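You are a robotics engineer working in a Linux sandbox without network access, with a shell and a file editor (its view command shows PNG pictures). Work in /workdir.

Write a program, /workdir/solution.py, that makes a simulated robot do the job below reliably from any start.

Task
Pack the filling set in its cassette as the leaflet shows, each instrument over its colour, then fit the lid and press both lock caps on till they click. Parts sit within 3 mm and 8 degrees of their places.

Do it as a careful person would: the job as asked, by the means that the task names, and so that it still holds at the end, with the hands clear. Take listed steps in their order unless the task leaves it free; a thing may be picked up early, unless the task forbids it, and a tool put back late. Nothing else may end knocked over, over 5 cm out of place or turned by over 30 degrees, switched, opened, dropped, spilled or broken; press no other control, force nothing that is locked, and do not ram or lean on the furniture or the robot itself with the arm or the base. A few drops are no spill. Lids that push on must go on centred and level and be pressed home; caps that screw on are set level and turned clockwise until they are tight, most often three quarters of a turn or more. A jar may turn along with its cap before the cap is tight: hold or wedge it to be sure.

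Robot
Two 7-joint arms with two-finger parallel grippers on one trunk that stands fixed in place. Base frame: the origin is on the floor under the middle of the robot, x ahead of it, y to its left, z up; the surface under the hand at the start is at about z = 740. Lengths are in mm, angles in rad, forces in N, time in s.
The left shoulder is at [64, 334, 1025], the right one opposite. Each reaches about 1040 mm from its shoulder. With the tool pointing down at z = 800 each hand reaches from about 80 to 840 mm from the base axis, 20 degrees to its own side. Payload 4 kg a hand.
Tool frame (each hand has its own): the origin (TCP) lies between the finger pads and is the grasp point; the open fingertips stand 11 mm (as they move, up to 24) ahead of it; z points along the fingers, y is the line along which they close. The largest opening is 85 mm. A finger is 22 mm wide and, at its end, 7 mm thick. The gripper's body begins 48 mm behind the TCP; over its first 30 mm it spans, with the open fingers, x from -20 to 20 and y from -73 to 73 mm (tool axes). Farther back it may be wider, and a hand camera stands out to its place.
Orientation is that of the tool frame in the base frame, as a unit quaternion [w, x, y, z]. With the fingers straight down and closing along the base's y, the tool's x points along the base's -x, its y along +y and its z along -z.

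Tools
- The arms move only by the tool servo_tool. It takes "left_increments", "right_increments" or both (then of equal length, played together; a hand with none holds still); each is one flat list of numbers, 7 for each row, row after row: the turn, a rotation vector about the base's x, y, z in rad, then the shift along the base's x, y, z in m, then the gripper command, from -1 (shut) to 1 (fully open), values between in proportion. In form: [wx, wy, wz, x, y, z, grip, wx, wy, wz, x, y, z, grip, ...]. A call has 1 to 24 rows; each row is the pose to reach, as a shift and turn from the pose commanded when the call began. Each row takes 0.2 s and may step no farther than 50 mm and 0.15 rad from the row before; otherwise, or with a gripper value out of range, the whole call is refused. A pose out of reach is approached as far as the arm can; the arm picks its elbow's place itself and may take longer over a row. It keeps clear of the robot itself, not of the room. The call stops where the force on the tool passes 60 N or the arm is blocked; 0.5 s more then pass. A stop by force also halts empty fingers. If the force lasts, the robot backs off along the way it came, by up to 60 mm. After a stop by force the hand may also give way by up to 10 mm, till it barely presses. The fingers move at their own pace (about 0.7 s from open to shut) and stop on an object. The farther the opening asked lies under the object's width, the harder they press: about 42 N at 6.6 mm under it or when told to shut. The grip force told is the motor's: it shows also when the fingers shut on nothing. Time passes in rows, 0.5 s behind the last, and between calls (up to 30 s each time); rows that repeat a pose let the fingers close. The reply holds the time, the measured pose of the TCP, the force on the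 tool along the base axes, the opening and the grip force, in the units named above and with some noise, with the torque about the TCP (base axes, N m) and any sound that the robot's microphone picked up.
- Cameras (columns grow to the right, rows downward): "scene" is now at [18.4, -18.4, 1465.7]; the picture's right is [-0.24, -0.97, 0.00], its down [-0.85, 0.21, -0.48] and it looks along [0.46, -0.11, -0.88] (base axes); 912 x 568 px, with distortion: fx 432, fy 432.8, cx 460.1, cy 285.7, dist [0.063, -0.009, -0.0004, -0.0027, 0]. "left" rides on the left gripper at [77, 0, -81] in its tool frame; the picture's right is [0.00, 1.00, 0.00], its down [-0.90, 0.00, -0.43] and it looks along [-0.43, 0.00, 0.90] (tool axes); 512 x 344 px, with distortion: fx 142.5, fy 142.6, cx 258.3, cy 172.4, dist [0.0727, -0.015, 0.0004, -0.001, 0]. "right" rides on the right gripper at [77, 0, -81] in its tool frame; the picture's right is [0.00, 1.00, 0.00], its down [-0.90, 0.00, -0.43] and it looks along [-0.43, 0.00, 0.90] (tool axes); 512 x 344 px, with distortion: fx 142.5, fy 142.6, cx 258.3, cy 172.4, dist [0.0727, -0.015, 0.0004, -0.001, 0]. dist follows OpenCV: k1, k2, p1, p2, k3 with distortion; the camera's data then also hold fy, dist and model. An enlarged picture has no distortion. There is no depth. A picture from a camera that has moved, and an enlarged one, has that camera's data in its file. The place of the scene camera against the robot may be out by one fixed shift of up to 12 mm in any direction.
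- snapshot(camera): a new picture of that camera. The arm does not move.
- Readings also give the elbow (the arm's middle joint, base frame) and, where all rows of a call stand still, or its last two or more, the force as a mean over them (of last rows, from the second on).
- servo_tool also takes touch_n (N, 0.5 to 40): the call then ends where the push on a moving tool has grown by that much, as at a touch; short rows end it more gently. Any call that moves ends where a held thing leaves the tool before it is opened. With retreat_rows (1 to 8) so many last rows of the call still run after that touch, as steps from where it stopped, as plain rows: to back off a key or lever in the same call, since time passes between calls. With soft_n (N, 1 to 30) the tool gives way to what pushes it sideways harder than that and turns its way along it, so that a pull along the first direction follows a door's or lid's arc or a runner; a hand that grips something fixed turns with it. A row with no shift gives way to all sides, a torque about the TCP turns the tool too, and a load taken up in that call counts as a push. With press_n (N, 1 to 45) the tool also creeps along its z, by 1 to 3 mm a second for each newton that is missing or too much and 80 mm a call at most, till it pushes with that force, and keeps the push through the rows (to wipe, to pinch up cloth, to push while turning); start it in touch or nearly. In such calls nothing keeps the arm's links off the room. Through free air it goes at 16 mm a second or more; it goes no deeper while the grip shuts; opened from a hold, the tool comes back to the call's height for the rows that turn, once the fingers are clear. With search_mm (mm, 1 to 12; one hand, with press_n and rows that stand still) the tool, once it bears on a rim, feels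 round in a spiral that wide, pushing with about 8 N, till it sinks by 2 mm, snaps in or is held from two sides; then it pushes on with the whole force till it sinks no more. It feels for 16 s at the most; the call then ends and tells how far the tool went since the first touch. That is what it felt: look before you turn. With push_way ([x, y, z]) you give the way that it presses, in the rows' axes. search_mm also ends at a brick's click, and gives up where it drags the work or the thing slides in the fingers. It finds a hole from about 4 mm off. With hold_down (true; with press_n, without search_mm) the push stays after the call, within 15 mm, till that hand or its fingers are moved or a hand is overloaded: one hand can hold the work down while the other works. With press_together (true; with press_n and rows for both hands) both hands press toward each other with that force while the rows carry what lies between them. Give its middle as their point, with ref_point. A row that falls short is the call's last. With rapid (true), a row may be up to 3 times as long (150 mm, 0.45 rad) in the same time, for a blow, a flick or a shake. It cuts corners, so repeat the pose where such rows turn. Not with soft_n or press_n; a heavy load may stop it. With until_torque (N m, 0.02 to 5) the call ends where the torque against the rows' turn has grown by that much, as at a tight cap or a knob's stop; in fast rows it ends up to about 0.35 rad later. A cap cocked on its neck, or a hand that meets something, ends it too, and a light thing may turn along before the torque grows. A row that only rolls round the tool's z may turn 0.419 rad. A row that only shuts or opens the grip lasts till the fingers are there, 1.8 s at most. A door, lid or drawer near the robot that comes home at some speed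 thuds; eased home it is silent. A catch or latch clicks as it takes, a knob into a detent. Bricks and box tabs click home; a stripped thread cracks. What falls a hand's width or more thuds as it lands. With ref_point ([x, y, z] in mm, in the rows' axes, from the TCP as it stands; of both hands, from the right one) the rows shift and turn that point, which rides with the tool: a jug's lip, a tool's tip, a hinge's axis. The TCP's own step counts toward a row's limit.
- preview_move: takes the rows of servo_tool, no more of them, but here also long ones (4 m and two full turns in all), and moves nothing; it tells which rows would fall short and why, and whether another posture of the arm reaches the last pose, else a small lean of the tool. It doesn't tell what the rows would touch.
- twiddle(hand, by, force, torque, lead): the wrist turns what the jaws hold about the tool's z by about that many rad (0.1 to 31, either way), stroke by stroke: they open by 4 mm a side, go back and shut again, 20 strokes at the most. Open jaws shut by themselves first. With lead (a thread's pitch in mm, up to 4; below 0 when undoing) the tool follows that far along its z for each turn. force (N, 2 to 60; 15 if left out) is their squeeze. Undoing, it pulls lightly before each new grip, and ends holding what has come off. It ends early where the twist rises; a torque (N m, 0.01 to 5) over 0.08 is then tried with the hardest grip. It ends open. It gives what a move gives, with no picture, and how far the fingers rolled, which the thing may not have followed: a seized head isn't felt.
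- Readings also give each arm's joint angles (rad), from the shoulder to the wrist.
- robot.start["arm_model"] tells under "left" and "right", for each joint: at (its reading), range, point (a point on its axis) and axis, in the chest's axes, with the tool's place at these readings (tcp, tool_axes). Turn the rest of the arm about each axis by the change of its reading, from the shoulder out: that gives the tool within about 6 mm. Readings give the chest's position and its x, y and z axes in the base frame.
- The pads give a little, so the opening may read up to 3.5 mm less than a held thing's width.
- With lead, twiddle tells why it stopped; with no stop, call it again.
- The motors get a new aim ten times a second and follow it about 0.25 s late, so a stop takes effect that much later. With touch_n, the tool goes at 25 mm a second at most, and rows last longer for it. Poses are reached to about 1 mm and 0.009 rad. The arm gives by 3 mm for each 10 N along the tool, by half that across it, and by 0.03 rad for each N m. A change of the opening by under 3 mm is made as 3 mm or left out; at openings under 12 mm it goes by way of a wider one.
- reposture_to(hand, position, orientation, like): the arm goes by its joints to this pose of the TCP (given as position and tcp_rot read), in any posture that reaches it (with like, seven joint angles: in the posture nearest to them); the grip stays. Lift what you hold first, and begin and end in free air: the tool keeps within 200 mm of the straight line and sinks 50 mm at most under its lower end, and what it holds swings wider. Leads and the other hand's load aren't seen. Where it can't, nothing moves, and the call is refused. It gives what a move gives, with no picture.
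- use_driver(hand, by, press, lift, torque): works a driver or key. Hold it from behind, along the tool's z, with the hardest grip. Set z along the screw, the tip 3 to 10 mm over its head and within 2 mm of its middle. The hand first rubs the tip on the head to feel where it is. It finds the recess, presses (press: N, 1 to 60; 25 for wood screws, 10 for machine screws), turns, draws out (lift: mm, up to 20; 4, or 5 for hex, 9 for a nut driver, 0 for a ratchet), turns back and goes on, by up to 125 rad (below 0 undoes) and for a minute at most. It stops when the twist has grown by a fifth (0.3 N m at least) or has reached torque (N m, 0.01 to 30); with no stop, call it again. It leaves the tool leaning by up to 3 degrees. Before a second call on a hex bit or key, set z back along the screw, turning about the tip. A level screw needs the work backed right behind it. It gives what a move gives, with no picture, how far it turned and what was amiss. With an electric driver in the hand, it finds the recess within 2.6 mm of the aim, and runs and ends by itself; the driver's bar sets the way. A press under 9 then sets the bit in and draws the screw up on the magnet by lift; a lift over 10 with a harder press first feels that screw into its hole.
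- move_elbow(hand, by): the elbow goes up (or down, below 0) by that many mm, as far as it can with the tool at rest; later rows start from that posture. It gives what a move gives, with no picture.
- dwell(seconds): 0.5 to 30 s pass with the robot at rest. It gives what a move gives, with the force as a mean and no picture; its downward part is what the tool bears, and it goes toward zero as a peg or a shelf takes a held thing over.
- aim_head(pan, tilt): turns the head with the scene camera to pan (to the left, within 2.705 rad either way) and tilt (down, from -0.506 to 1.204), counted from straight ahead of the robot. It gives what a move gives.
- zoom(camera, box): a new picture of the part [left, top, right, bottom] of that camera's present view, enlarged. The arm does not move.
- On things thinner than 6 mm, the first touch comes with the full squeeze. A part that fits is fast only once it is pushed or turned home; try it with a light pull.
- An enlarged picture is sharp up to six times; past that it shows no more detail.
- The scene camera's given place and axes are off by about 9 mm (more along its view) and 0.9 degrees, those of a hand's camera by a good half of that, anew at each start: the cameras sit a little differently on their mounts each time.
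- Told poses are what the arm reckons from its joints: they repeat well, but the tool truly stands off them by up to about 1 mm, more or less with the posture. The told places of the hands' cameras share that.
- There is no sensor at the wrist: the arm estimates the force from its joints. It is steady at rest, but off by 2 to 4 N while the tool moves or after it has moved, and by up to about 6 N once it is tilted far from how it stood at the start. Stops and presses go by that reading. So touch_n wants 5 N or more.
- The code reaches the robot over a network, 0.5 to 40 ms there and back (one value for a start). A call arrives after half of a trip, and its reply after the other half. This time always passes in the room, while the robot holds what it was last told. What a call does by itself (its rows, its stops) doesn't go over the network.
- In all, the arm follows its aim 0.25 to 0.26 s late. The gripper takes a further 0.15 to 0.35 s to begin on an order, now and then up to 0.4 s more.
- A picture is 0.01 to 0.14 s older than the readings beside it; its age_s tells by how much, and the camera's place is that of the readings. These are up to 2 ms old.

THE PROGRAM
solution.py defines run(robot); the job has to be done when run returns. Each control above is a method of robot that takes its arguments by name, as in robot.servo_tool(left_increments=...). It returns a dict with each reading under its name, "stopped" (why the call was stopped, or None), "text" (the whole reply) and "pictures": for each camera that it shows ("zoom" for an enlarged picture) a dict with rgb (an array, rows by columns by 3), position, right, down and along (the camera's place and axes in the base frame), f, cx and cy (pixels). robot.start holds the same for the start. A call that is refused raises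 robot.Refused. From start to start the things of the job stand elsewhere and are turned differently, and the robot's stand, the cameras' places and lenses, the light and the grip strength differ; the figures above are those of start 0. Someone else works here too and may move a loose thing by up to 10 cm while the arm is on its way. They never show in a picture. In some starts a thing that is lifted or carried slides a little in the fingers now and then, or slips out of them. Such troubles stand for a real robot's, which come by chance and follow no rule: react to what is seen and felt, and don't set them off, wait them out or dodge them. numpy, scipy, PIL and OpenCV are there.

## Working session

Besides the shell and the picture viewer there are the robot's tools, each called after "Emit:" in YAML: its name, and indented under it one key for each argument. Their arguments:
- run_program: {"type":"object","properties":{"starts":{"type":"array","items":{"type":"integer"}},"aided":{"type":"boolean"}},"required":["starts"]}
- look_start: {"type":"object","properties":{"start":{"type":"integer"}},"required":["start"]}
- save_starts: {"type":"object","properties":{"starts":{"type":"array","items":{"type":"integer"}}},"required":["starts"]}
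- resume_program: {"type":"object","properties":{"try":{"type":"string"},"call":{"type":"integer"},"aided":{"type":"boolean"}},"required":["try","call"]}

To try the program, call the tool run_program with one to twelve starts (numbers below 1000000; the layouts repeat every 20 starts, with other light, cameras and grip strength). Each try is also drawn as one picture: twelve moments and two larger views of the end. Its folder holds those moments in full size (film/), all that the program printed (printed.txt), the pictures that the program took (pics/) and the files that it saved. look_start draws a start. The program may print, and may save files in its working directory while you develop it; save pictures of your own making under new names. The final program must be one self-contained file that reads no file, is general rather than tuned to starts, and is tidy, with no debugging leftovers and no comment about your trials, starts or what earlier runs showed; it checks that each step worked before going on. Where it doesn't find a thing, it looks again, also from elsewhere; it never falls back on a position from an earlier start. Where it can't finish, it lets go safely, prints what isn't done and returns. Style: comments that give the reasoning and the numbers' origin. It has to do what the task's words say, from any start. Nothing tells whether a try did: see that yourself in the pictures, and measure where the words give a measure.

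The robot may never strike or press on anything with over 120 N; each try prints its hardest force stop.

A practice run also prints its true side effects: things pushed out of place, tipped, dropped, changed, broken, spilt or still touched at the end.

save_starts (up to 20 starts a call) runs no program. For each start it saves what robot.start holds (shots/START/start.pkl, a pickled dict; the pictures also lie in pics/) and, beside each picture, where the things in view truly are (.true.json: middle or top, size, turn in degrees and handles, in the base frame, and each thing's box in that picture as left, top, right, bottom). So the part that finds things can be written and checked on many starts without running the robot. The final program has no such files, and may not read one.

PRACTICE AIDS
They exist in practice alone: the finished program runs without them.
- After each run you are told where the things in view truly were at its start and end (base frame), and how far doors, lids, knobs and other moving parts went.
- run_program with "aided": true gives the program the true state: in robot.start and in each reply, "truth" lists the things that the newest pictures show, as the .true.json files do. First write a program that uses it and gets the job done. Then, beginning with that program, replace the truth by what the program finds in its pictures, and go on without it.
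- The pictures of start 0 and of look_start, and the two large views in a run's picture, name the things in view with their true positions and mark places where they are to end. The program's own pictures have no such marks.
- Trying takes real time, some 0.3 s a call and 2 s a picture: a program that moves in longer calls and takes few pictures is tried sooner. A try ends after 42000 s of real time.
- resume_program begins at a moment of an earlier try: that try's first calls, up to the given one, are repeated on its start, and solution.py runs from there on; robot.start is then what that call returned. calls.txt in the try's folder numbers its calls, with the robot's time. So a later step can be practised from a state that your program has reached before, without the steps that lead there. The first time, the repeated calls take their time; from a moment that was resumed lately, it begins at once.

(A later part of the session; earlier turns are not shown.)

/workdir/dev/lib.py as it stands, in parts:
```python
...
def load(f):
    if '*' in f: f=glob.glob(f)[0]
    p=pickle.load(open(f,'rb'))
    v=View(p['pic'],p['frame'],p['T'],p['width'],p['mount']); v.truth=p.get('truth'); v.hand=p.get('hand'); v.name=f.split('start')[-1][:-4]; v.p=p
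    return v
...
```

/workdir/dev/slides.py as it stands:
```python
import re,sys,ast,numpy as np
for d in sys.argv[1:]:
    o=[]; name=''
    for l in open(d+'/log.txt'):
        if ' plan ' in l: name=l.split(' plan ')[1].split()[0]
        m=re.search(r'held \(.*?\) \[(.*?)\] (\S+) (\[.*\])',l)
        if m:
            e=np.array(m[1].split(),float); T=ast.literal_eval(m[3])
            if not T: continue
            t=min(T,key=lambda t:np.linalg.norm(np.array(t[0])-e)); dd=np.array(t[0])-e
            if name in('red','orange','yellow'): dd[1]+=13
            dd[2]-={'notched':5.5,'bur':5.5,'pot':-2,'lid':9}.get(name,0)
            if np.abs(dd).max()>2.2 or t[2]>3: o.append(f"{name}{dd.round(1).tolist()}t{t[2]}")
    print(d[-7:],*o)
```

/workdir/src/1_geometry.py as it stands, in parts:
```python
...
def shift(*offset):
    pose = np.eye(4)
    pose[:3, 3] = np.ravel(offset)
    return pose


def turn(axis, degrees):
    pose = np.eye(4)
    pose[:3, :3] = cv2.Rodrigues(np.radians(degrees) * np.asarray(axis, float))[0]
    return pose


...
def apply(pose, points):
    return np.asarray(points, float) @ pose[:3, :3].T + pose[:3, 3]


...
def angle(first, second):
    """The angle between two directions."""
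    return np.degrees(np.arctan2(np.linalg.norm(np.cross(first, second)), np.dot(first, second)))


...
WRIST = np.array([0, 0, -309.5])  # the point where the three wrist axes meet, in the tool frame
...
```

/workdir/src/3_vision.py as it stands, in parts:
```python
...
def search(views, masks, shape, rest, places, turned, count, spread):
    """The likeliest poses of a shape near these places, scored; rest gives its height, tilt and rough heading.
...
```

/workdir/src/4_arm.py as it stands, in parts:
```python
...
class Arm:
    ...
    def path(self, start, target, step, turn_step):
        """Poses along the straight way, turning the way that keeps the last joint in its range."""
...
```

Emit:
run_program:
  starts: [0]

```text
start 0: the program ran to its end; ended at 600 s after 311 calls; force stops 0; side effects: none; picture: runs/017_start0/film.png
truly, at the start (base frame, mm): small bur holder middle [341.0, -150.0, 762.0], turned -90.0 degrees; small steel pot middle [257.0, -253.0, 762.0], turned -164.0 degrees; indicator card middle [291.0, -150.0, 762.0], turned -90.0 degrees; notched rack middle [338.0, -30.0, 759.0], turned 0.0 degrees; notched rack middle [288.0, -30.0, 759.0], turned 0.0 degrees; red handled mirror middle [361.0, -341.0, 763.0], turned -90.0 degrees; orange handled probe middle [451.0, -340.0, 763.0], turned -90.0 degrees; yellow handled probe middle [540.0, -340.0, 763.0], turned -90.0 degrees; green handled excavator middle [316.0, -327.0, 763.0], turned -90.0 degrees; blue handled plugger middle [496.0, -327.0, 763.0], turned -90.0 degrees; purple handled burnisher middle [406.0, -327.0, 763.0], turned -90.0 degrees; slotted steel lid middle [449.0, 153.0, 760.0], turned 0.0 degrees; lock cap middle [288.0, 185.0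, 757.0], turned -90.0 degrees; lock cap middle [289.0, 149.0, 757.0], turned 113.0 degrees; work board middle [416.0, -85.0, 751.0], turned -90.0 degrees; filling set cassette middle [474.0, -85.0, 771.0], turned -90.0 degrees
truly, at the end (base frame, mm): small bur holder middle [298.0, -202.0, 762.0], turned -80.0 degrees; small steel pot middle [257.0, -253.0, 762.0], turned -164.0 degrees; indicator card middle [291.0, -150.0, 762.0], turned -90.0 degrees; notched rack middle [338.0, -30.0, 759.0], turned 0.0 degrees; notched rack middle [288.0, -30.0, 759.0], turned 0.0 degrees; red handled mirror middle [361.0, -341.0, 763.0], turned -90.0 degrees; orange handled probe middle [451.0, -340.0, 763.0], turned -90.0 degrees; yellow handled probe middle [540.0, -340.0, 763.0], turned -90.0 degrees; green handled excavator middle [316.0, -327.0, 763.0], turned -90.0 degrees; blue handled plugger middle [496.0, -327.0, 763.0], turned -90.0 degrees; purple handled burnisher middle [406.0, -327.0, 763.0], turned -90.0 degrees; slotted steel lid middle [449.0, 153.0, 760.0], turned 0.0 degrees; lock cap middle [288.0, 185.0, 757.0], turned -90.0 degrees; lock cap middle [289.0, 149.0, 757.0], turned 113.0 degrees; work board middle [416.0, -85.0, 751.0], turned -90.0 degrees; filling set cassette middle [474.0, -85.0, 771.0], turned -90.0 degrees
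```

```bash
cd /workdir && python - <<'E'
import re
L=[l.rstrip() for l in open('runs/017_start0/log.txt') if re.match(r'\d+ \[',l)]
for l in L:
    m=re.search(r'dt (\S+) sw (\S+)->(\S+)',l)
    if abs(float(m[3]))>25 or float(m[1])>2.5 or 'False' not in l: print(re.sub(r'\s+',' ',l)[:170])
print(len(L), sorted(int(re.search(r'->(\S+)',l)[1]) for l in L))
E
```

```text
2 [-19. -51. 90.] 45 eff 0.3 wrist [ 493. -351. 1059.] tw 103 rows 19 dt 0.6 sw 4->48 [-0.66 1.04 -1. 1.88 0.06 0.64 1.64] False
4 [-105. 113. 90.] 0 eff 2.6 wrist [ 369. 28. 1150.] tw 142 rows 25 dt 0.4 sw 4->35 [ 0.3 0.79 -0.86 1.71 0.7 0.99 1.77] False
11 [ 4. -189. 90.] 45 eff 1.2 wrist [ 562. -476. 1059.] tw 129 rows 20 dt 0.5 sw 4->43 [-0.75 1.07 -0.86 1.55 0.04 1.15 2.01] False
20 [ 49. -101. 90.] 45 eff 2.3 wrist [ 699. -316. 1059.] tw 142 rows 24 dt 0.6 sw 4->47 [-0.3 1.24 -0.85 1.03 0.18 1.61 2.16] False
28 [-236. 106. 90.] 20 eff 1.8 wrist [ 344. 22. 1131.] tw 129 rows 26 dt 0.1 sw 2->32 [ 0.25 0.73 -0.85 1.88 0.29 0.88 1.72] False
31 [-230. 106. 90.] 45 eff 0.6 wrist [ 327. -181. 1059.] tw 83 rows 20 dt 0.5 sw 2->45 [-0.18 0.94 -1.02 2.3 -0.18 0.09 1.61] False
36 [-137. -43. 90.] 45 eff 0.6 wrist [ 413. -333. 1059.] tw 111 rows 20 dt 0.5 sw 1->37 [-0.6 0.88 -0.86 2.16 -0.25 0.55 2.05] False
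40 [-169. 55. 90.] 20 eff 2.6 wrist [ 410. -19. 1131.] tw 144 rows 27 dt -0.0 sw 1->30 [ 0.08 0.71 -0.79 1.85 0.27 0.94 1.93] False
41 [-2. 58. 90.] 20 eff 0.5 wrist [ 548. -101. 1131.] tw 111 rows 20 dt 1.3 sw 1->34 [ 0.04 0.91 -0.74 1.46 0.26 1.03 1.65] False
43 [-171. 88. 90.] 45 eff 5.0 wrist [ 88. -36. 1059.] tw 106 rows 30 dt -0.6 sw 1->16 [ 0.92 0.59 -0.45 2.08 1.05 1.06 0.52] True
44 [ 5. 51. 90.] 45 eff 0.2 wrist [ 549. -242. 1059.] tw 98 rows 20 dt 0.7 sw 1->46 [-0.34 1.07 -0.93 1.66 -0.01 0.72 1.64] False
55 [-231. -172. 90.] 45 eff 2.7 wrist [ 296. -470. 1059.] tw 134 rows 19 dt 0.7 sw 0->27 [-1.04 0.74 -0.7 2.41 -0.28 0.63 2.46] False
57 [-172. -94. 90.] 45 eff 2.2 wrist [ 486. -299. 1059.] tw 143 rows 25 dt 0.3 sw 0->26 [-0.39 0.8 -0.62 1.95 -0.14 1.02 2.38] False
59 [-125. 89. 90.] 20 eff 2.2 wrist [ 313. 104. 1131.] tw -129 rows 11 dt 1.3 sw 1->-31 [ 1.51 0.82 0.79 1.64 -0.28 1.06 -1.91] False
60 [-207. 89. 90.] 45 eff 1.7 wrist [ 483. -36. 1059.] tw 135 rows 28 dt -0.2 sw 1->32 [-0.08 0.81 -0.77 1.87 -0.11 0.9 2.03] False
60 [-31, -17, -12, -5, -4, -3, -2, 0, 0, 3, 3, 4, 6, 6, 6, 7, 7, 7, 8, 8, 8, 9, 9, 9, 10, 10, 10, 10, 11, 11, 11, 11, 12, 13, 13, 13, 13, 14, 14, 15, 16, 18, 18, 18, 18, 19, 19, 26, 27, 30, 32, 32, 34, 35, 37, 43, 45, 46, 47, 48]
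```

```bash
cd /workdir && cat > /tmp/sw.py <<'E'
import sys,re; sys.path.insert(0,'/workdir/dev')
from lib import *
def fk(q):
    # right arm of start 0
    s=pickle.load(open('/workdir/shots/0/start.pkl','rb')); m=s['arm_model']['right']
    T=np.eye(4)
    for a,p,d in zip(m['axis'],m['point'],np.array(q)-m['at']): T=T@shift(p)@turn(np.array(a)/np.linalg.norm(a),np.degrees(d))@shift(-np.array(p))
    E=shift(m['tcp']); E[:3,:3]=np.array(m['tool_axes']).T
    return shift(s['chest position'])@T@E
sh=np.array([62.7,-334.6,1024.7]); unit=lambda v:v/np.linalg.norm(v)
out=[]
for l in open('/workdir/runs/017_start0/log.txt'):
    m=re.search(r'tw (\S+) rows (\d+) dt \S+ sw \S+->(\S+) \[(.*?)\]',l)
    if not m: continue
    q=np.array(m[4].split(),float); T=fk(q); w=apply(T,WRIST)-sh; r=np.linalg.norm(w)
    along=(420**2-314**2+r*r)/(2*r); hinge=unit(np.cross(Z,w)); e=unit(w)*along+np.cross(unit(w),hinge)*np.sqrt(420**2-along**2)
    f=unit(w-e); k=unit(np.cross(f,T[:3,2]))
    j5=np.degrees(np.arctan2(np.cross(hinge,k)@f,hinge@k)); j7=np.degrees(np.arctan2(k@T[:3,0],-k@T[:3,1]))
    out.append((round(j7),round(j5),round(angle(f,T[:3,2])),int(m[1]),int(m[3]),round(np.degrees(q[6]))))
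print('j7 j5 j6 tw sw q7'); print(*sorted(out))
E
python /tmp/sw.py
```

```text
j7 j5 j6 tw sw q7
(-147, -15, 62, -137, -17, -129) (-146, -19, 51, -132, -12, -129) (-140, -17, 61, -129, -31, -109) (-112, 31, 25, -138, -2, -105) (-108, 28, 34, -129, -4, -100) (-82, 0, 46, -81, -5, -74) (-53, 36, 35, -83, 3, -54) (-41, 22, 50, -57, -3, -36) (-32, 43, 66, -62, 6, -36) (-29, 44, 63, -61, 4, -31) (-29, 75, 47, -94, 13, -34) (-28, 62, 52, -81, 6, -32) (-26, 0, 49, -25, 8, -32) (-26, 24, 89, -35, 8, -30) (-26, 114, 33, -134, 7, -22) (-24, 19, 102, -27, 0, -23) (-23, 101, 39, -118, 11, -20) (-19, 92, 43, -105, 18, -19) (-17, 57, 51, -68, 3, -19) (-10, 65, 48, -72, 0, -10) (-9, 5, 59, -12, 11, -19) (-2, 1, 98, -1, 18, -12) (5, -5, 94, 8, 7, 2) (5, -2, 78, 7, 9, 1) (8, -12, 73, 17, 13, -2) (8, -7, 46, 14, 9, -2) (13, -29, 60, 38, 14, 1) (13, 0, 40, 14, 9, 3) (14, 0, 37, 15, 7, 5) (18, 0, 46, 19, 11, 7) (23, -19, 42, 41, 10, 12) (25, -13, 58, 34, 11, 15) (27, -37, 70, 52, 13, 19) (28, -46, 61, 63, 19, 17) (29, 0, 46, 29, 6, 24) (30, -21, 45, 48, 10, 21) (36, 0, 39, 37, 12, 21) (39, -50, 50, 106, 16, 30) (43, -1, 44, 43, 15, 27) (48, -33, 37, 77, 10, 38) (54, -34, 37, 85, 8, 47) (60, 0, 37, 61, 10, 48) (65, 0, 36, 66, 13, 47) (67, -26, 51, 85, 14, 57) (75, 0, 47, 75, 18, 57) (95, 0, 37, 96, 18, 71) (123, 22, 61, 111, 34, 95) (130, -1, 33, 131, 19, 101) (134, 20, 52, 129, 32, 99) (135, 0, 47, 142, 35, 101) (137, 55, 59, 98, 46, 94) (142, 17, 54, 144, 30, 111) (146, 55, 57, 103, 48, 94) (147, 37, 62, 135, 32, 116) (148, 26, 96, 142, 47, 124) (148, 35, 75, 129, 43, 115) (160, 56, 53, 111, 37, 117) (161, 30, 66, 143, 26, 136) (163, 86, 45, 83, 45, 92) (175, 42, 49, 134, 27, 141)
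```

```bash
cd /workdir && for s in 015_start94 015_start99; do echo "== $s"; grep -v "stops so far" runs/$s/log.txt | cut -c1-200 | sed -n '/plan pot/,/plan slot\|plan lid/p' | grep -v "true \[" | awk '!/ feel /|| c++<3' | head -42; done
```

```text
== 015_start94
[ 294  397.1] plan pot left (-245.4,-150.0,1.0|-3.1 t90) (-207.9,24.9,11.0|-120.0 t90) w 22 lean 0 0
[ 296  400.9]    follow #54 0.69 (-245.4,-150.0,1.0|-3.1 t90) -> (-244.6,-151.0,1.0|-3.9 t90)
[ 298  403.4]    follow #55 0.73 (-244.6,-151.0,1.0|-3.9 t90) -> (-244.8,-151.1,1.0|-4.0 t90)
[ 300  406.7]    grip 0 21.9 45.0
[ 311  421.0]    feel 0.08 off [ 0.24 -0.56] lag 2.08 F [0.2, 3.0, 4.6] w 21.9
[ 313  423.6]    grip 25.5 25.7 0.0
[ 316  426.0]    follow #56 0.70 (-207.9,24.9,11.0|-120.0 t90) -> (-208.2,24.2,11.0|-120.4 t90)
[ 317  426.0] plan pot left (-208.2,24.2,11.0|-120.4 t90) (-200.9,-142.9,0.0|90.0 t0) w 22 lean 45 45
[ 320  442.9]    follow #57 0.70 (-208.2,24.2,11.0|-120.4 t90) -> (-207.7,25.5,11.0|-120.4 t90)
[ 322  445.5]    follow #58 0.73 (-207.7,25.5,11.0|-120.4 t90) -> (-207.3,26.0,11.0|-120.1 t90)
[ 324  448.8]    grip 0 21.9 45.0
[ 336  469.1]    feel 1.50 off [ 0.19 -0.98] lag 1.5 F [-1.7, -0.4, 2.4] w 21.9
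[ 338  471.4]    grip 25.5 25.7 0.1
[ 341  473.8]    follow #59 0.64 (-200.9,-142.9,0.0|90.0 t0) -> (-200.6,-143.4,0.0|104.6 t0)
[ 344  485.0] plan pot right (-200.6,-143.4,0.0|-150.0 t0) (77.0,-64.0,2.5|180.0 t0) w 22 lean 0 0
[ 346  487.4]    follow #60 0.76 (-200.6,-143.4,0.0|-150.0 t0) -> (-199.4,-145.2,0.0|178.5 t0)
[ 348  489.4]    follow #61 0.78 (-199.4,-145.2,0.0|-150.0 t0) -> (-199.3,-145.0,0.0|-160.9 t0)
[ 350  492.8]    grip 0 21.6 44.9
[ 353  496.9]    follow #62 0.64 (0.0,0.0,0.0|-0.0 t0) -> (-0.1,0.4,0.0|0.2 t0)
[ 353  496.9]      inhand 0.73 [-0.4, 0.7, -0.2, 0.3, 0.3, 0.0] slid 0.77 [-0.7, 0.7, 0.3, 0.4, 1.8, -0.0]
[ 353  496.9]      held (77.1,-64.7,59.6|179.7 t0) [ 77.1 -64.7  73.7] 21.6 [([76, -64, 72], -138.0, 1)]
[ 362  505.8]    feel 0.39 off [ 0.42 -0.4 ] lag 2.39 F [-0.4, -0.3, 3.8] w 21.6
[ 364  508.0]    grip 25.5 25.2 0.1
[ 367  510.5]    follow #63 0.80 (77.0,-64.0,2.5|180.0 t0) -> (77.0,-64.1,2.5|179.8 t0)
[ 367  510.5] packed pot (77.0,-64.1,2.5|0.0 t0)
[ 369  515.4] plan bur holder left (-149.4,-67.8,0.0|-5.0 t0) (77.0,56.0,2.5|90.0 t0) w 40 lean 0 0
[ 371  519.1]    follow #64 0.65 (-149.4,-67.8,0.0|-5.0 t0) -> (-148.8,-67.2,0.0|-5.1 t0)
[ 373  521.2]    follow #65 0.65 (-148.8,-67.2,0.0|-5.1 t0) -> (-148.8,-67.0,0.0|-5.0 t0)
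[ 375  525.1]    grip 0 40.0 45.1
[ 379  531.3]    follow #66 0.73 (0.0,0.0,0.0|-0.0 t0) -> (-0.9,0.6,0.0|-0.1 t0)
[ 379  531.3]      inhand 0.69 [-0.2, 0.2, -0.2, -0.3, 0.1, 0.0] slid 0.69 [0.1, 0.3, -0.5, -0.7, 1.3, -0.2]
[ 379  531.3]      held (78.3,55.3,60.2|90.1 t0) [78.3 55.3 67.2] 40.0 [([78, 55, 73], 90.0, 0)]
[ 398  549.0]    grip 43.5 43.5 0.2
[ 401  551.5]    follow #67 0.60 (77.0,56.0,2.5|90.0 t0) -> (76.1,56.3,2.5|89.9 t0)
[ 401  551.5] packed bur holder (76.1,56.3,2.5|89.9 t0)
[ 406  558.6] inspect [0. 0. 0.] () left
[ 412  569.4] inspect [ 77.03 -64.13   0.  ] () right
[ 416  580.3] inspect [-70. -70.   0.] () right
[ 416  580.3]    spot #73 pot ['0.43(76.8,-63.7,2.5|6.9 t0)', '0.32(77.3,-63.5,25.8|-9.7 t32)']
[ 420  593.0] inspect [ 76.82 -63.65  16.6 ] (np.float64(42.06135435222376),) right
[ 420  593.0]    spot #75 pot ['0.55(77.2,-63.2,7.0|-0.9 t0)', '0.39(76.4,-60.7,20.0|3.8 t0)']
[ 420  593.0] FIND pot (77.2,-63.2,7.0|-0.0 t0) [([76, -63, 15], -137.0, 0)]
== 015_start99
[ 350  432.1] plan pot right (-20.5,-154.3,0.0|60.0 t0) (77.0,-64.0,2.5|-0.0 t0) w 22 lean 15 15
[ 352  437.2]    follow #58 0.70 (-20.5,-154.3,0.0|60.0 t0) -> (-18.9,-154.2,0.0|55.6 t0)
[ 354  439.4]    follow #59 0.72 (-18.9,-154.2,0.0|60.0 t0) -> (-18.7,-154.5,0.0|52.9 t0)
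[ 356  442.9]    grip 0 20.8 37.1
[ 359  447.2]    follow #60 0.77 (0.0,0.0,0.0|-0.0 t0) -> (0.6,0.1,0.0|0.2 t0)
[ 359  447.2]      inhand 0.67 [-0.9, -0.3, -0.7, 0.2, 0.3, 0.0] slid 0.46 [-5.8, -0.4, 5.2, 0.1, 3.9, 0.0]
[ 359  447.2]      held (76.2,-63.6,60.0|-0.0 t0) [ 76.2 -63.6  74.1] 20.8 [([74, -62, 72], 1.0, 0)]
[ 368  456.0]    feel 1.01 off [0.3  0.02] lag 3.01 F [-1.1, -0.4, 4.5] w 20.8
[ 370  458.3]    grip 25.5 25.1 0.1
[ 373  460.8]    follow #61 0.79 (77.0,-64.0,2.5|-0.0 t0) -> (76.6,-63.3,2.5|-2.2 t0)
[ 373  460.8] packed pot (76.6,-63.3,2.5|0.0 t0)
[ 375  465.1] plan bur holder left (-132.6,-65.2,0.0|-90.2 t0) (77.0,56.0,2.5|-90.0 t0) w 40 lean 10 10
[ 377  468.3]    follow #62 0.79 (-132.6,-65.2,0.0|-90.2 t0) -> (-133.7,-65.6,0.0|-89.9 t0)
[ 379  470.5]    follow #63 0.77 (-133.7,-65.6,0.0|-89.9 t0) -> (-133.7,-65.3,0.0|-90.2 t0)
[ 381  474.4]    grip 0 40.0 36.8
[ 384  478.3]    follow #64 0.75 (0.0,0.0,0.0|-0.0 t0) -> (-0.9,0.1,0.0|0.1 t0)
[ 384  478.3]      inhand 0.70 [-0.0, 0.3, -0.1, 0.0, 0.0, -0.0] slid 0.73 [0.1, 0.3, -0.9, 0.3, -2.3, -0.7]
[ 384  478.3]      held (78.0,56.4,60.0|-90.4 t0) [78.  56.4 67. ] 40.0 [([77, 57, 73], -90.0, 0)]
[ 391  485.8]    feel 3.52 off [ 0.22 -0.78] lag 1.52 F [-0.8, -0.2, 4.0] w 40.0
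[ 399  492.5]    feel 3.92 off [-0.48 -0.68] lag 1.92 F [-0.8, 1.0, 2.5] w 40.0
[ 411  503.1]    grip 43.5 44.0 0.0
[ 414  505.6]    follow #65 0.79 (77.0,56.0,2.5|-90.0 t0) -> (76.0,56.2,2.5|-90.1 t0)
[ 414  505.6] packed bur holder (76.0,56.2,2.5|-90.1 t0)
[ 418  510.8] inspect [0. 0. 0.] () left
[ 423  520.2] inspect [ 76.64 -63.31   0.  ] () right
[ 423  520.2]    spot #69 pot ['0.37(25.5,-10.7,13.5|-0.4 t90)', '0.29(-43.6,-24.9,31.0|-6.8 t90)']
[ 427  530.7] inspect [ 11.36 -10.57  13.5 ] (np.float64(42.06135435222376),) right
[ 427  530.7]    spot #71 pot ['0.49(-23.6,-20.1,13.5|-1.5 t90)', '0.32(-0.8,13.8,31.0|-4.4 t90)']
[ 431  539.6] inspect [-70. -70.   0.] () right
[ 431  539.6]    spot #73 pot ['0.47(76.5,-63.8,2.5|-10.9 t0)', '0.35(74.5,-71.4,13.5|89.4 t90)']
[ 435  551.4] inspect [ 76.49 -63.75  16.6 ] (np.float64(42.06135435222376),) right
[ 435  551.4]    spot #75 pot ['0.63(77.0,-63.6,2.5|13.1 t0)', '0.34(71.4,-63.4,20.0|10.0 t0)']
[ 435  551.4] FIND pot (77.0,-63.6,2.5|0.0 t0) [([76, -63, 15], 1.0, 0)]
[ 435  551.4] packed pot (77.0,-63.6,2.5|0.0 t0)
[ 435  551.4] checked
[ 437  561.8] plan lid left (-27.4,261.4,0.0|-1.2 t0) (0.0,0.0,30.0|-90.0 t0) w 12 lean 10 10
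```

```bash
cd /workdir && python dev/slides.py runs/013* runs/014* runs/015*; grep -v "stops so far" runs/014_start63/log.txt | cut -c1-170 | sed -n '/plan purple/,/packed purple/p' | head -26
```

```text
start60
start70
start72
start61 card[1.6, 3.9, 8.1]t0
start63 red[1.2, -1.0, -0.2]t4 card[0.6, 3.0, 3.5]t13
start68 card[0.3, 0.0, -2.9]t1
start74 red[1.3, -1.4, -0.5]t49
start77
start79 card[-1.2, 3.6, 7.9]t0
start81
start88 red[1.1, -1.3, 0.1]t5
start90
start94 yellow[-3.3, 0.2, -1.0]t1 purple[-2.3, -0.2, -0.4]t0 card[-2.2, 1.5, 0.0]t1 pot[-3.8, 1.3, -4.1]t0
start97
start99 notched[-2.4, 1.2, 0.9]t0 notched[-2.6, 1.4, -0.6]t0 yellow[-2.7, -0.1, -1.1]t0 pot[-2.2, 1.6, -0.1]t0
[ 259  341.5] plan purple instrument right (-67.8,-242.8,13.0|-89.9 t0) (45.0,0.0,15.0|-90.0 t0) w 9 lean 10 10
[ 261  344.3]    follow #49 0.77 (-67.8,-242.8,13.0|-89.9 t0) -> (-67.8,-242.2,13.0|-90.0 t0)
[ 261  344.3]      true [([-68, -242, 13], -90.0, 0)]
[ 263  346.2]    follow #50 0.75 (-67.8,-242.2,13.0|-90.0 t0) -> (-67.9,-242.4,13.0|-90.0 t0)
[ 263  346.2]      true [([-68, -242, 13], -90.0, 0)]
[ 265  349.5]    grip 0 9.7 27.2
[ 268  353.2]    follow #51 0.81 (0.0,0.0,0.0|-0.0 t0) -> (-0.2,-0.3,0.0|0.0 t0)
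[ 268  353.2]      inhand 0.56 [-0.5, 0.1, -0.0, 0.0, 0.1, 1.3] slid 0.56 [-6.0, -0.0, 12.7, 0.0, -6.6, 0.4]
[ 268  353.2]      held (44.6,0.9,64.8|-90.1 t0) [44.6  0.9 64.8] 9.7 [([46, 0, 64], -90.0, 1)]
[ 273  358.7]    feel 7.29 off [-0.3  -0.53] lag 1.32 F [0.7, -1.9, 4.1] w 9.7
[ 278  363.1]    feel 9.29 off [0.01 0.07] lag 1.47 F [1.8, -2.1, 1.6] w 9.7
[ 284  368.3]    feel 7.49 off [0.41 0.37] lag 1.25 F [1.0, -0.4, 0.3] w 9.7
[ 290  373.4]    feel 7.39 off [-0.2   0.07] lag 1.42 F [-0.4, -0.9, 1.7] w 9.7
[ 296  378.6]    feel 7.39 off [-0.29  0.07] lag 1.33 F [-0.1, -1.9, 1.7] w 9.7
[ 302  383.8]    feel 8.29 off [-0.2  -0.43] lag 2.26 F [-0.2, -1.5, 3.1] w 9.7
[ 309  389.7]    feel 6.69 off [0.3  0.17] lag 2.72 F [0.7, -2.8, 4.4] w 9.7
[ 314  394.1]    feel 9.39 off [ 0.61 -0.03] lag 1.36 F [0.0, -2.5, 2.2] w 9.7
[ 321  400.0]    feel 6.69 off [0.41 0.17] lag 2.57 F [-0.7, -2.3, 3.0] w 9.7
[ 326  404.4]    feel 9.79 off [ 0.3  -0.64] lag 1.82 F [-1.1, -1.7, 2.1] w 9.7
[ 335  411.8]    feel 1.49 off [0.71 0.27] lag 1.46 F [0.6, -1.7, 3.6] w 9.7
[ 337  414.4]    grip 12.5 12.4 0.1
[ 340  416.8]    follow #52 0.56 (45.0,0.0,15.0|-90.0 t0) -> (44.5,-0.2,15.0|-89.1 t0)
[ 340  416.8]      true [([45, 0, 16], -89.0, 0)]
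[ 340  416.8] packed purple instrument (44.5,-0.2,15.0|-89.1 t0)
```

```bash
cd /workdir && cat > /tmp/sl.py <<'E'
import re,sys,collections
R=collections.defaultdict(list)
for d in sys.argv[1:]:
    for l in open(d+'/log.txt'):
        if ' plan ' in l: name=l.split(' plan ')[1].split()[0]
        m=re.search(r'inhand (\S+) (\[.*?\]) slid (\S+) (\[.*\])',l)
        if m:
            R[name].append(float(m[3])-float(m[1]))
            if float(m[3])-float(m[1])>0.08 or float(m[1])<0.4: print(d[-2:],name,m[0])
print({k:len(v) for k,v in R.items()})
E
python /tmp/sl.py runs/013* runs/014* runs/015* | cut -c1-140; cat src/*.py | wc -l; head -c 300 solution.py | head -3
```

```text
61 card inhand 0.38 [0.0, -0.7, 0.0, 1.0, 0.0, 0.1] slid 0.68 [1.7, -0.3, -3.4, 1.2, -2.0, 4.6]
61 card inhand 0.28 [-0.0, -0.2, 0.0, 2.0, 0.0, -0.5] slid 0.63 [-9.7, -1.9, 4.0, -4.2, 10.0, 7.2]
63 card inhand 0.47 [0.1, 1.3, 0.0, -0.0, -0.0, -1.3] slid 0.71 [-1.6, 1.0, 3.2, -0.0, 3.8, -0.6]
68 card inhand 0.36 [0.1, 0.8, 0.0, -1.7, -0.0, -3.6] slid 0.31 [-11.5, 1.0, -3.5, 0.1, 5.6, -0.8]
68 card inhand 0.40 [0.0, 0.8, 0.0, -2.3, -0.0, -2.7] slid 0.77 [19.6, 0.9, -44.9, 1.0, -19.7, 2.3]
74 orange inhand 0.50 [0.0, -0.2, 0.0, 0.0, 0.3, -1.4] slid 0.68 [6.3, 0.1, -11.6, 0.0, 7.8, -0.6]
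74 yellow inhand 0.57 [-0.1, 0.2, 0.0, 0.0, -0.0, -1.3] slid 0.68 [4.7, 0.4, -10.1, 0.0, 7.0, -0.7]
74 blue inhand 0.68 [0.3, 0.7, -0.0, -0.0, -0.1, -0.0] slid 0.80 [0.9, 0.6, -1.7, -0.0, 1.0, -0.0]
74 purple inhand 0.43 [-0.2, 0.3, 0.0, 0.0, -0.2, -0.7] slid 0.53 [5.7, -0.1, -12.3, 0.0, 8.1, -0.5]
74 card inhand 0.43 [-0.3, -0.3, -0.0, -2.8, 0.1, 1.9] slid 0.76 [-9.0, -0.8, 4.3, -4.0, 20.2, 1.9]
79 orange inhand 0.63 [0.2, -0.4, -0.0, 0.0, -0.2, 0.2] slid 0.74 [2.1, -0.8, -4.7, 0.0, 3.3, -0.0]
79 card inhand 0.65 [0.0, -0.4, -0.0, -0.6, 0.0, 0.5] slid 0.84 [7.0, -0.6, -9.0, -0.9, -0.3, 0.4]
88 notched inhand 0.58 [0.6, 1.2, 0.3, -0.2, -0.3, 0.0] slid 0.66 [1.6, 1.4, -0.6, -0.5, -0.2, 0.0]
88 pot inhand 0.47 [0.4, 0.1, 0.3, 0.0, -0.2, 0.0] slid 0.59 [-2.5, 0.5, 2.3, -0.5, -11.6, -0.3]
94 pot inhand 0.55 [0.0, 0.2, 0.1, 0.1, -0.0, -0.0] slid 0.79 [-3.3, 0.8, 5.1, -0.1, 1.2, -0.0]
97 notched inhand 0.54 [0.4, -0.2, 0.2, -0.1, -0.2, 0.0] slid 0.65 [1.4, 0.1, -0.8, -1.4, 0.2, 0.1]
97 orange inhand 0.69 [0.0, 1.6, -0.0, 0.0, -0.0, -0.0] slid 0.83 [0.6, 2.6, -10.2, 0.0, -8.2, -1.0]
97 purple inhand 0.29 [0.0, -0.4, 0.0, -0.0, -0.0, 0.0] slid 0.71 [0.6, 1.8, 1.3, -0.0, -6.2, -0.6]
97 card inhand 0.36 [0.0, 0.1, 0.0, -0.1, -0.0, -0.0] slid 0.46 [-6.6, 0.7, 1.7, 1.7, 4.1, 1.1]
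99 notched inhand 0.32 [0.0, -0.6, 0.2, -0.2, 0.2, -0.2] slid 0.63 [-1.7, -0.2, -1.0, -2.6, -0.4, -0.3]
99 card inhand 0.55 [0.0, -0.8, 0.0, -0.0, -0.0, 0.1] slid 0.67 [-0.4, -1.3, 1.3, -1.0, 0.7, 2.4]
99 lock inhand 0.49 [-0.2, 0.0, -0.2, 0.1, 0.1, 0.0] slid 0.63 [-0.4, 0.6, -0.7, 1.5, -8.1, 0.4]
{'notched': 22, 'red': 10, 'orange': 9, 'yellow': 9, 'green': 9, 'blue': 9, 'purple': 9, 'card': 13, 'pot': 5, 'bur': 4, 'lid': 4, 'lock': 8
1311
"""Pack the filling set in its cassette, fit the lid and press on both lock caps.

Every part has a small model made of convex solids. The hand cameras find a part by the edges of its
```

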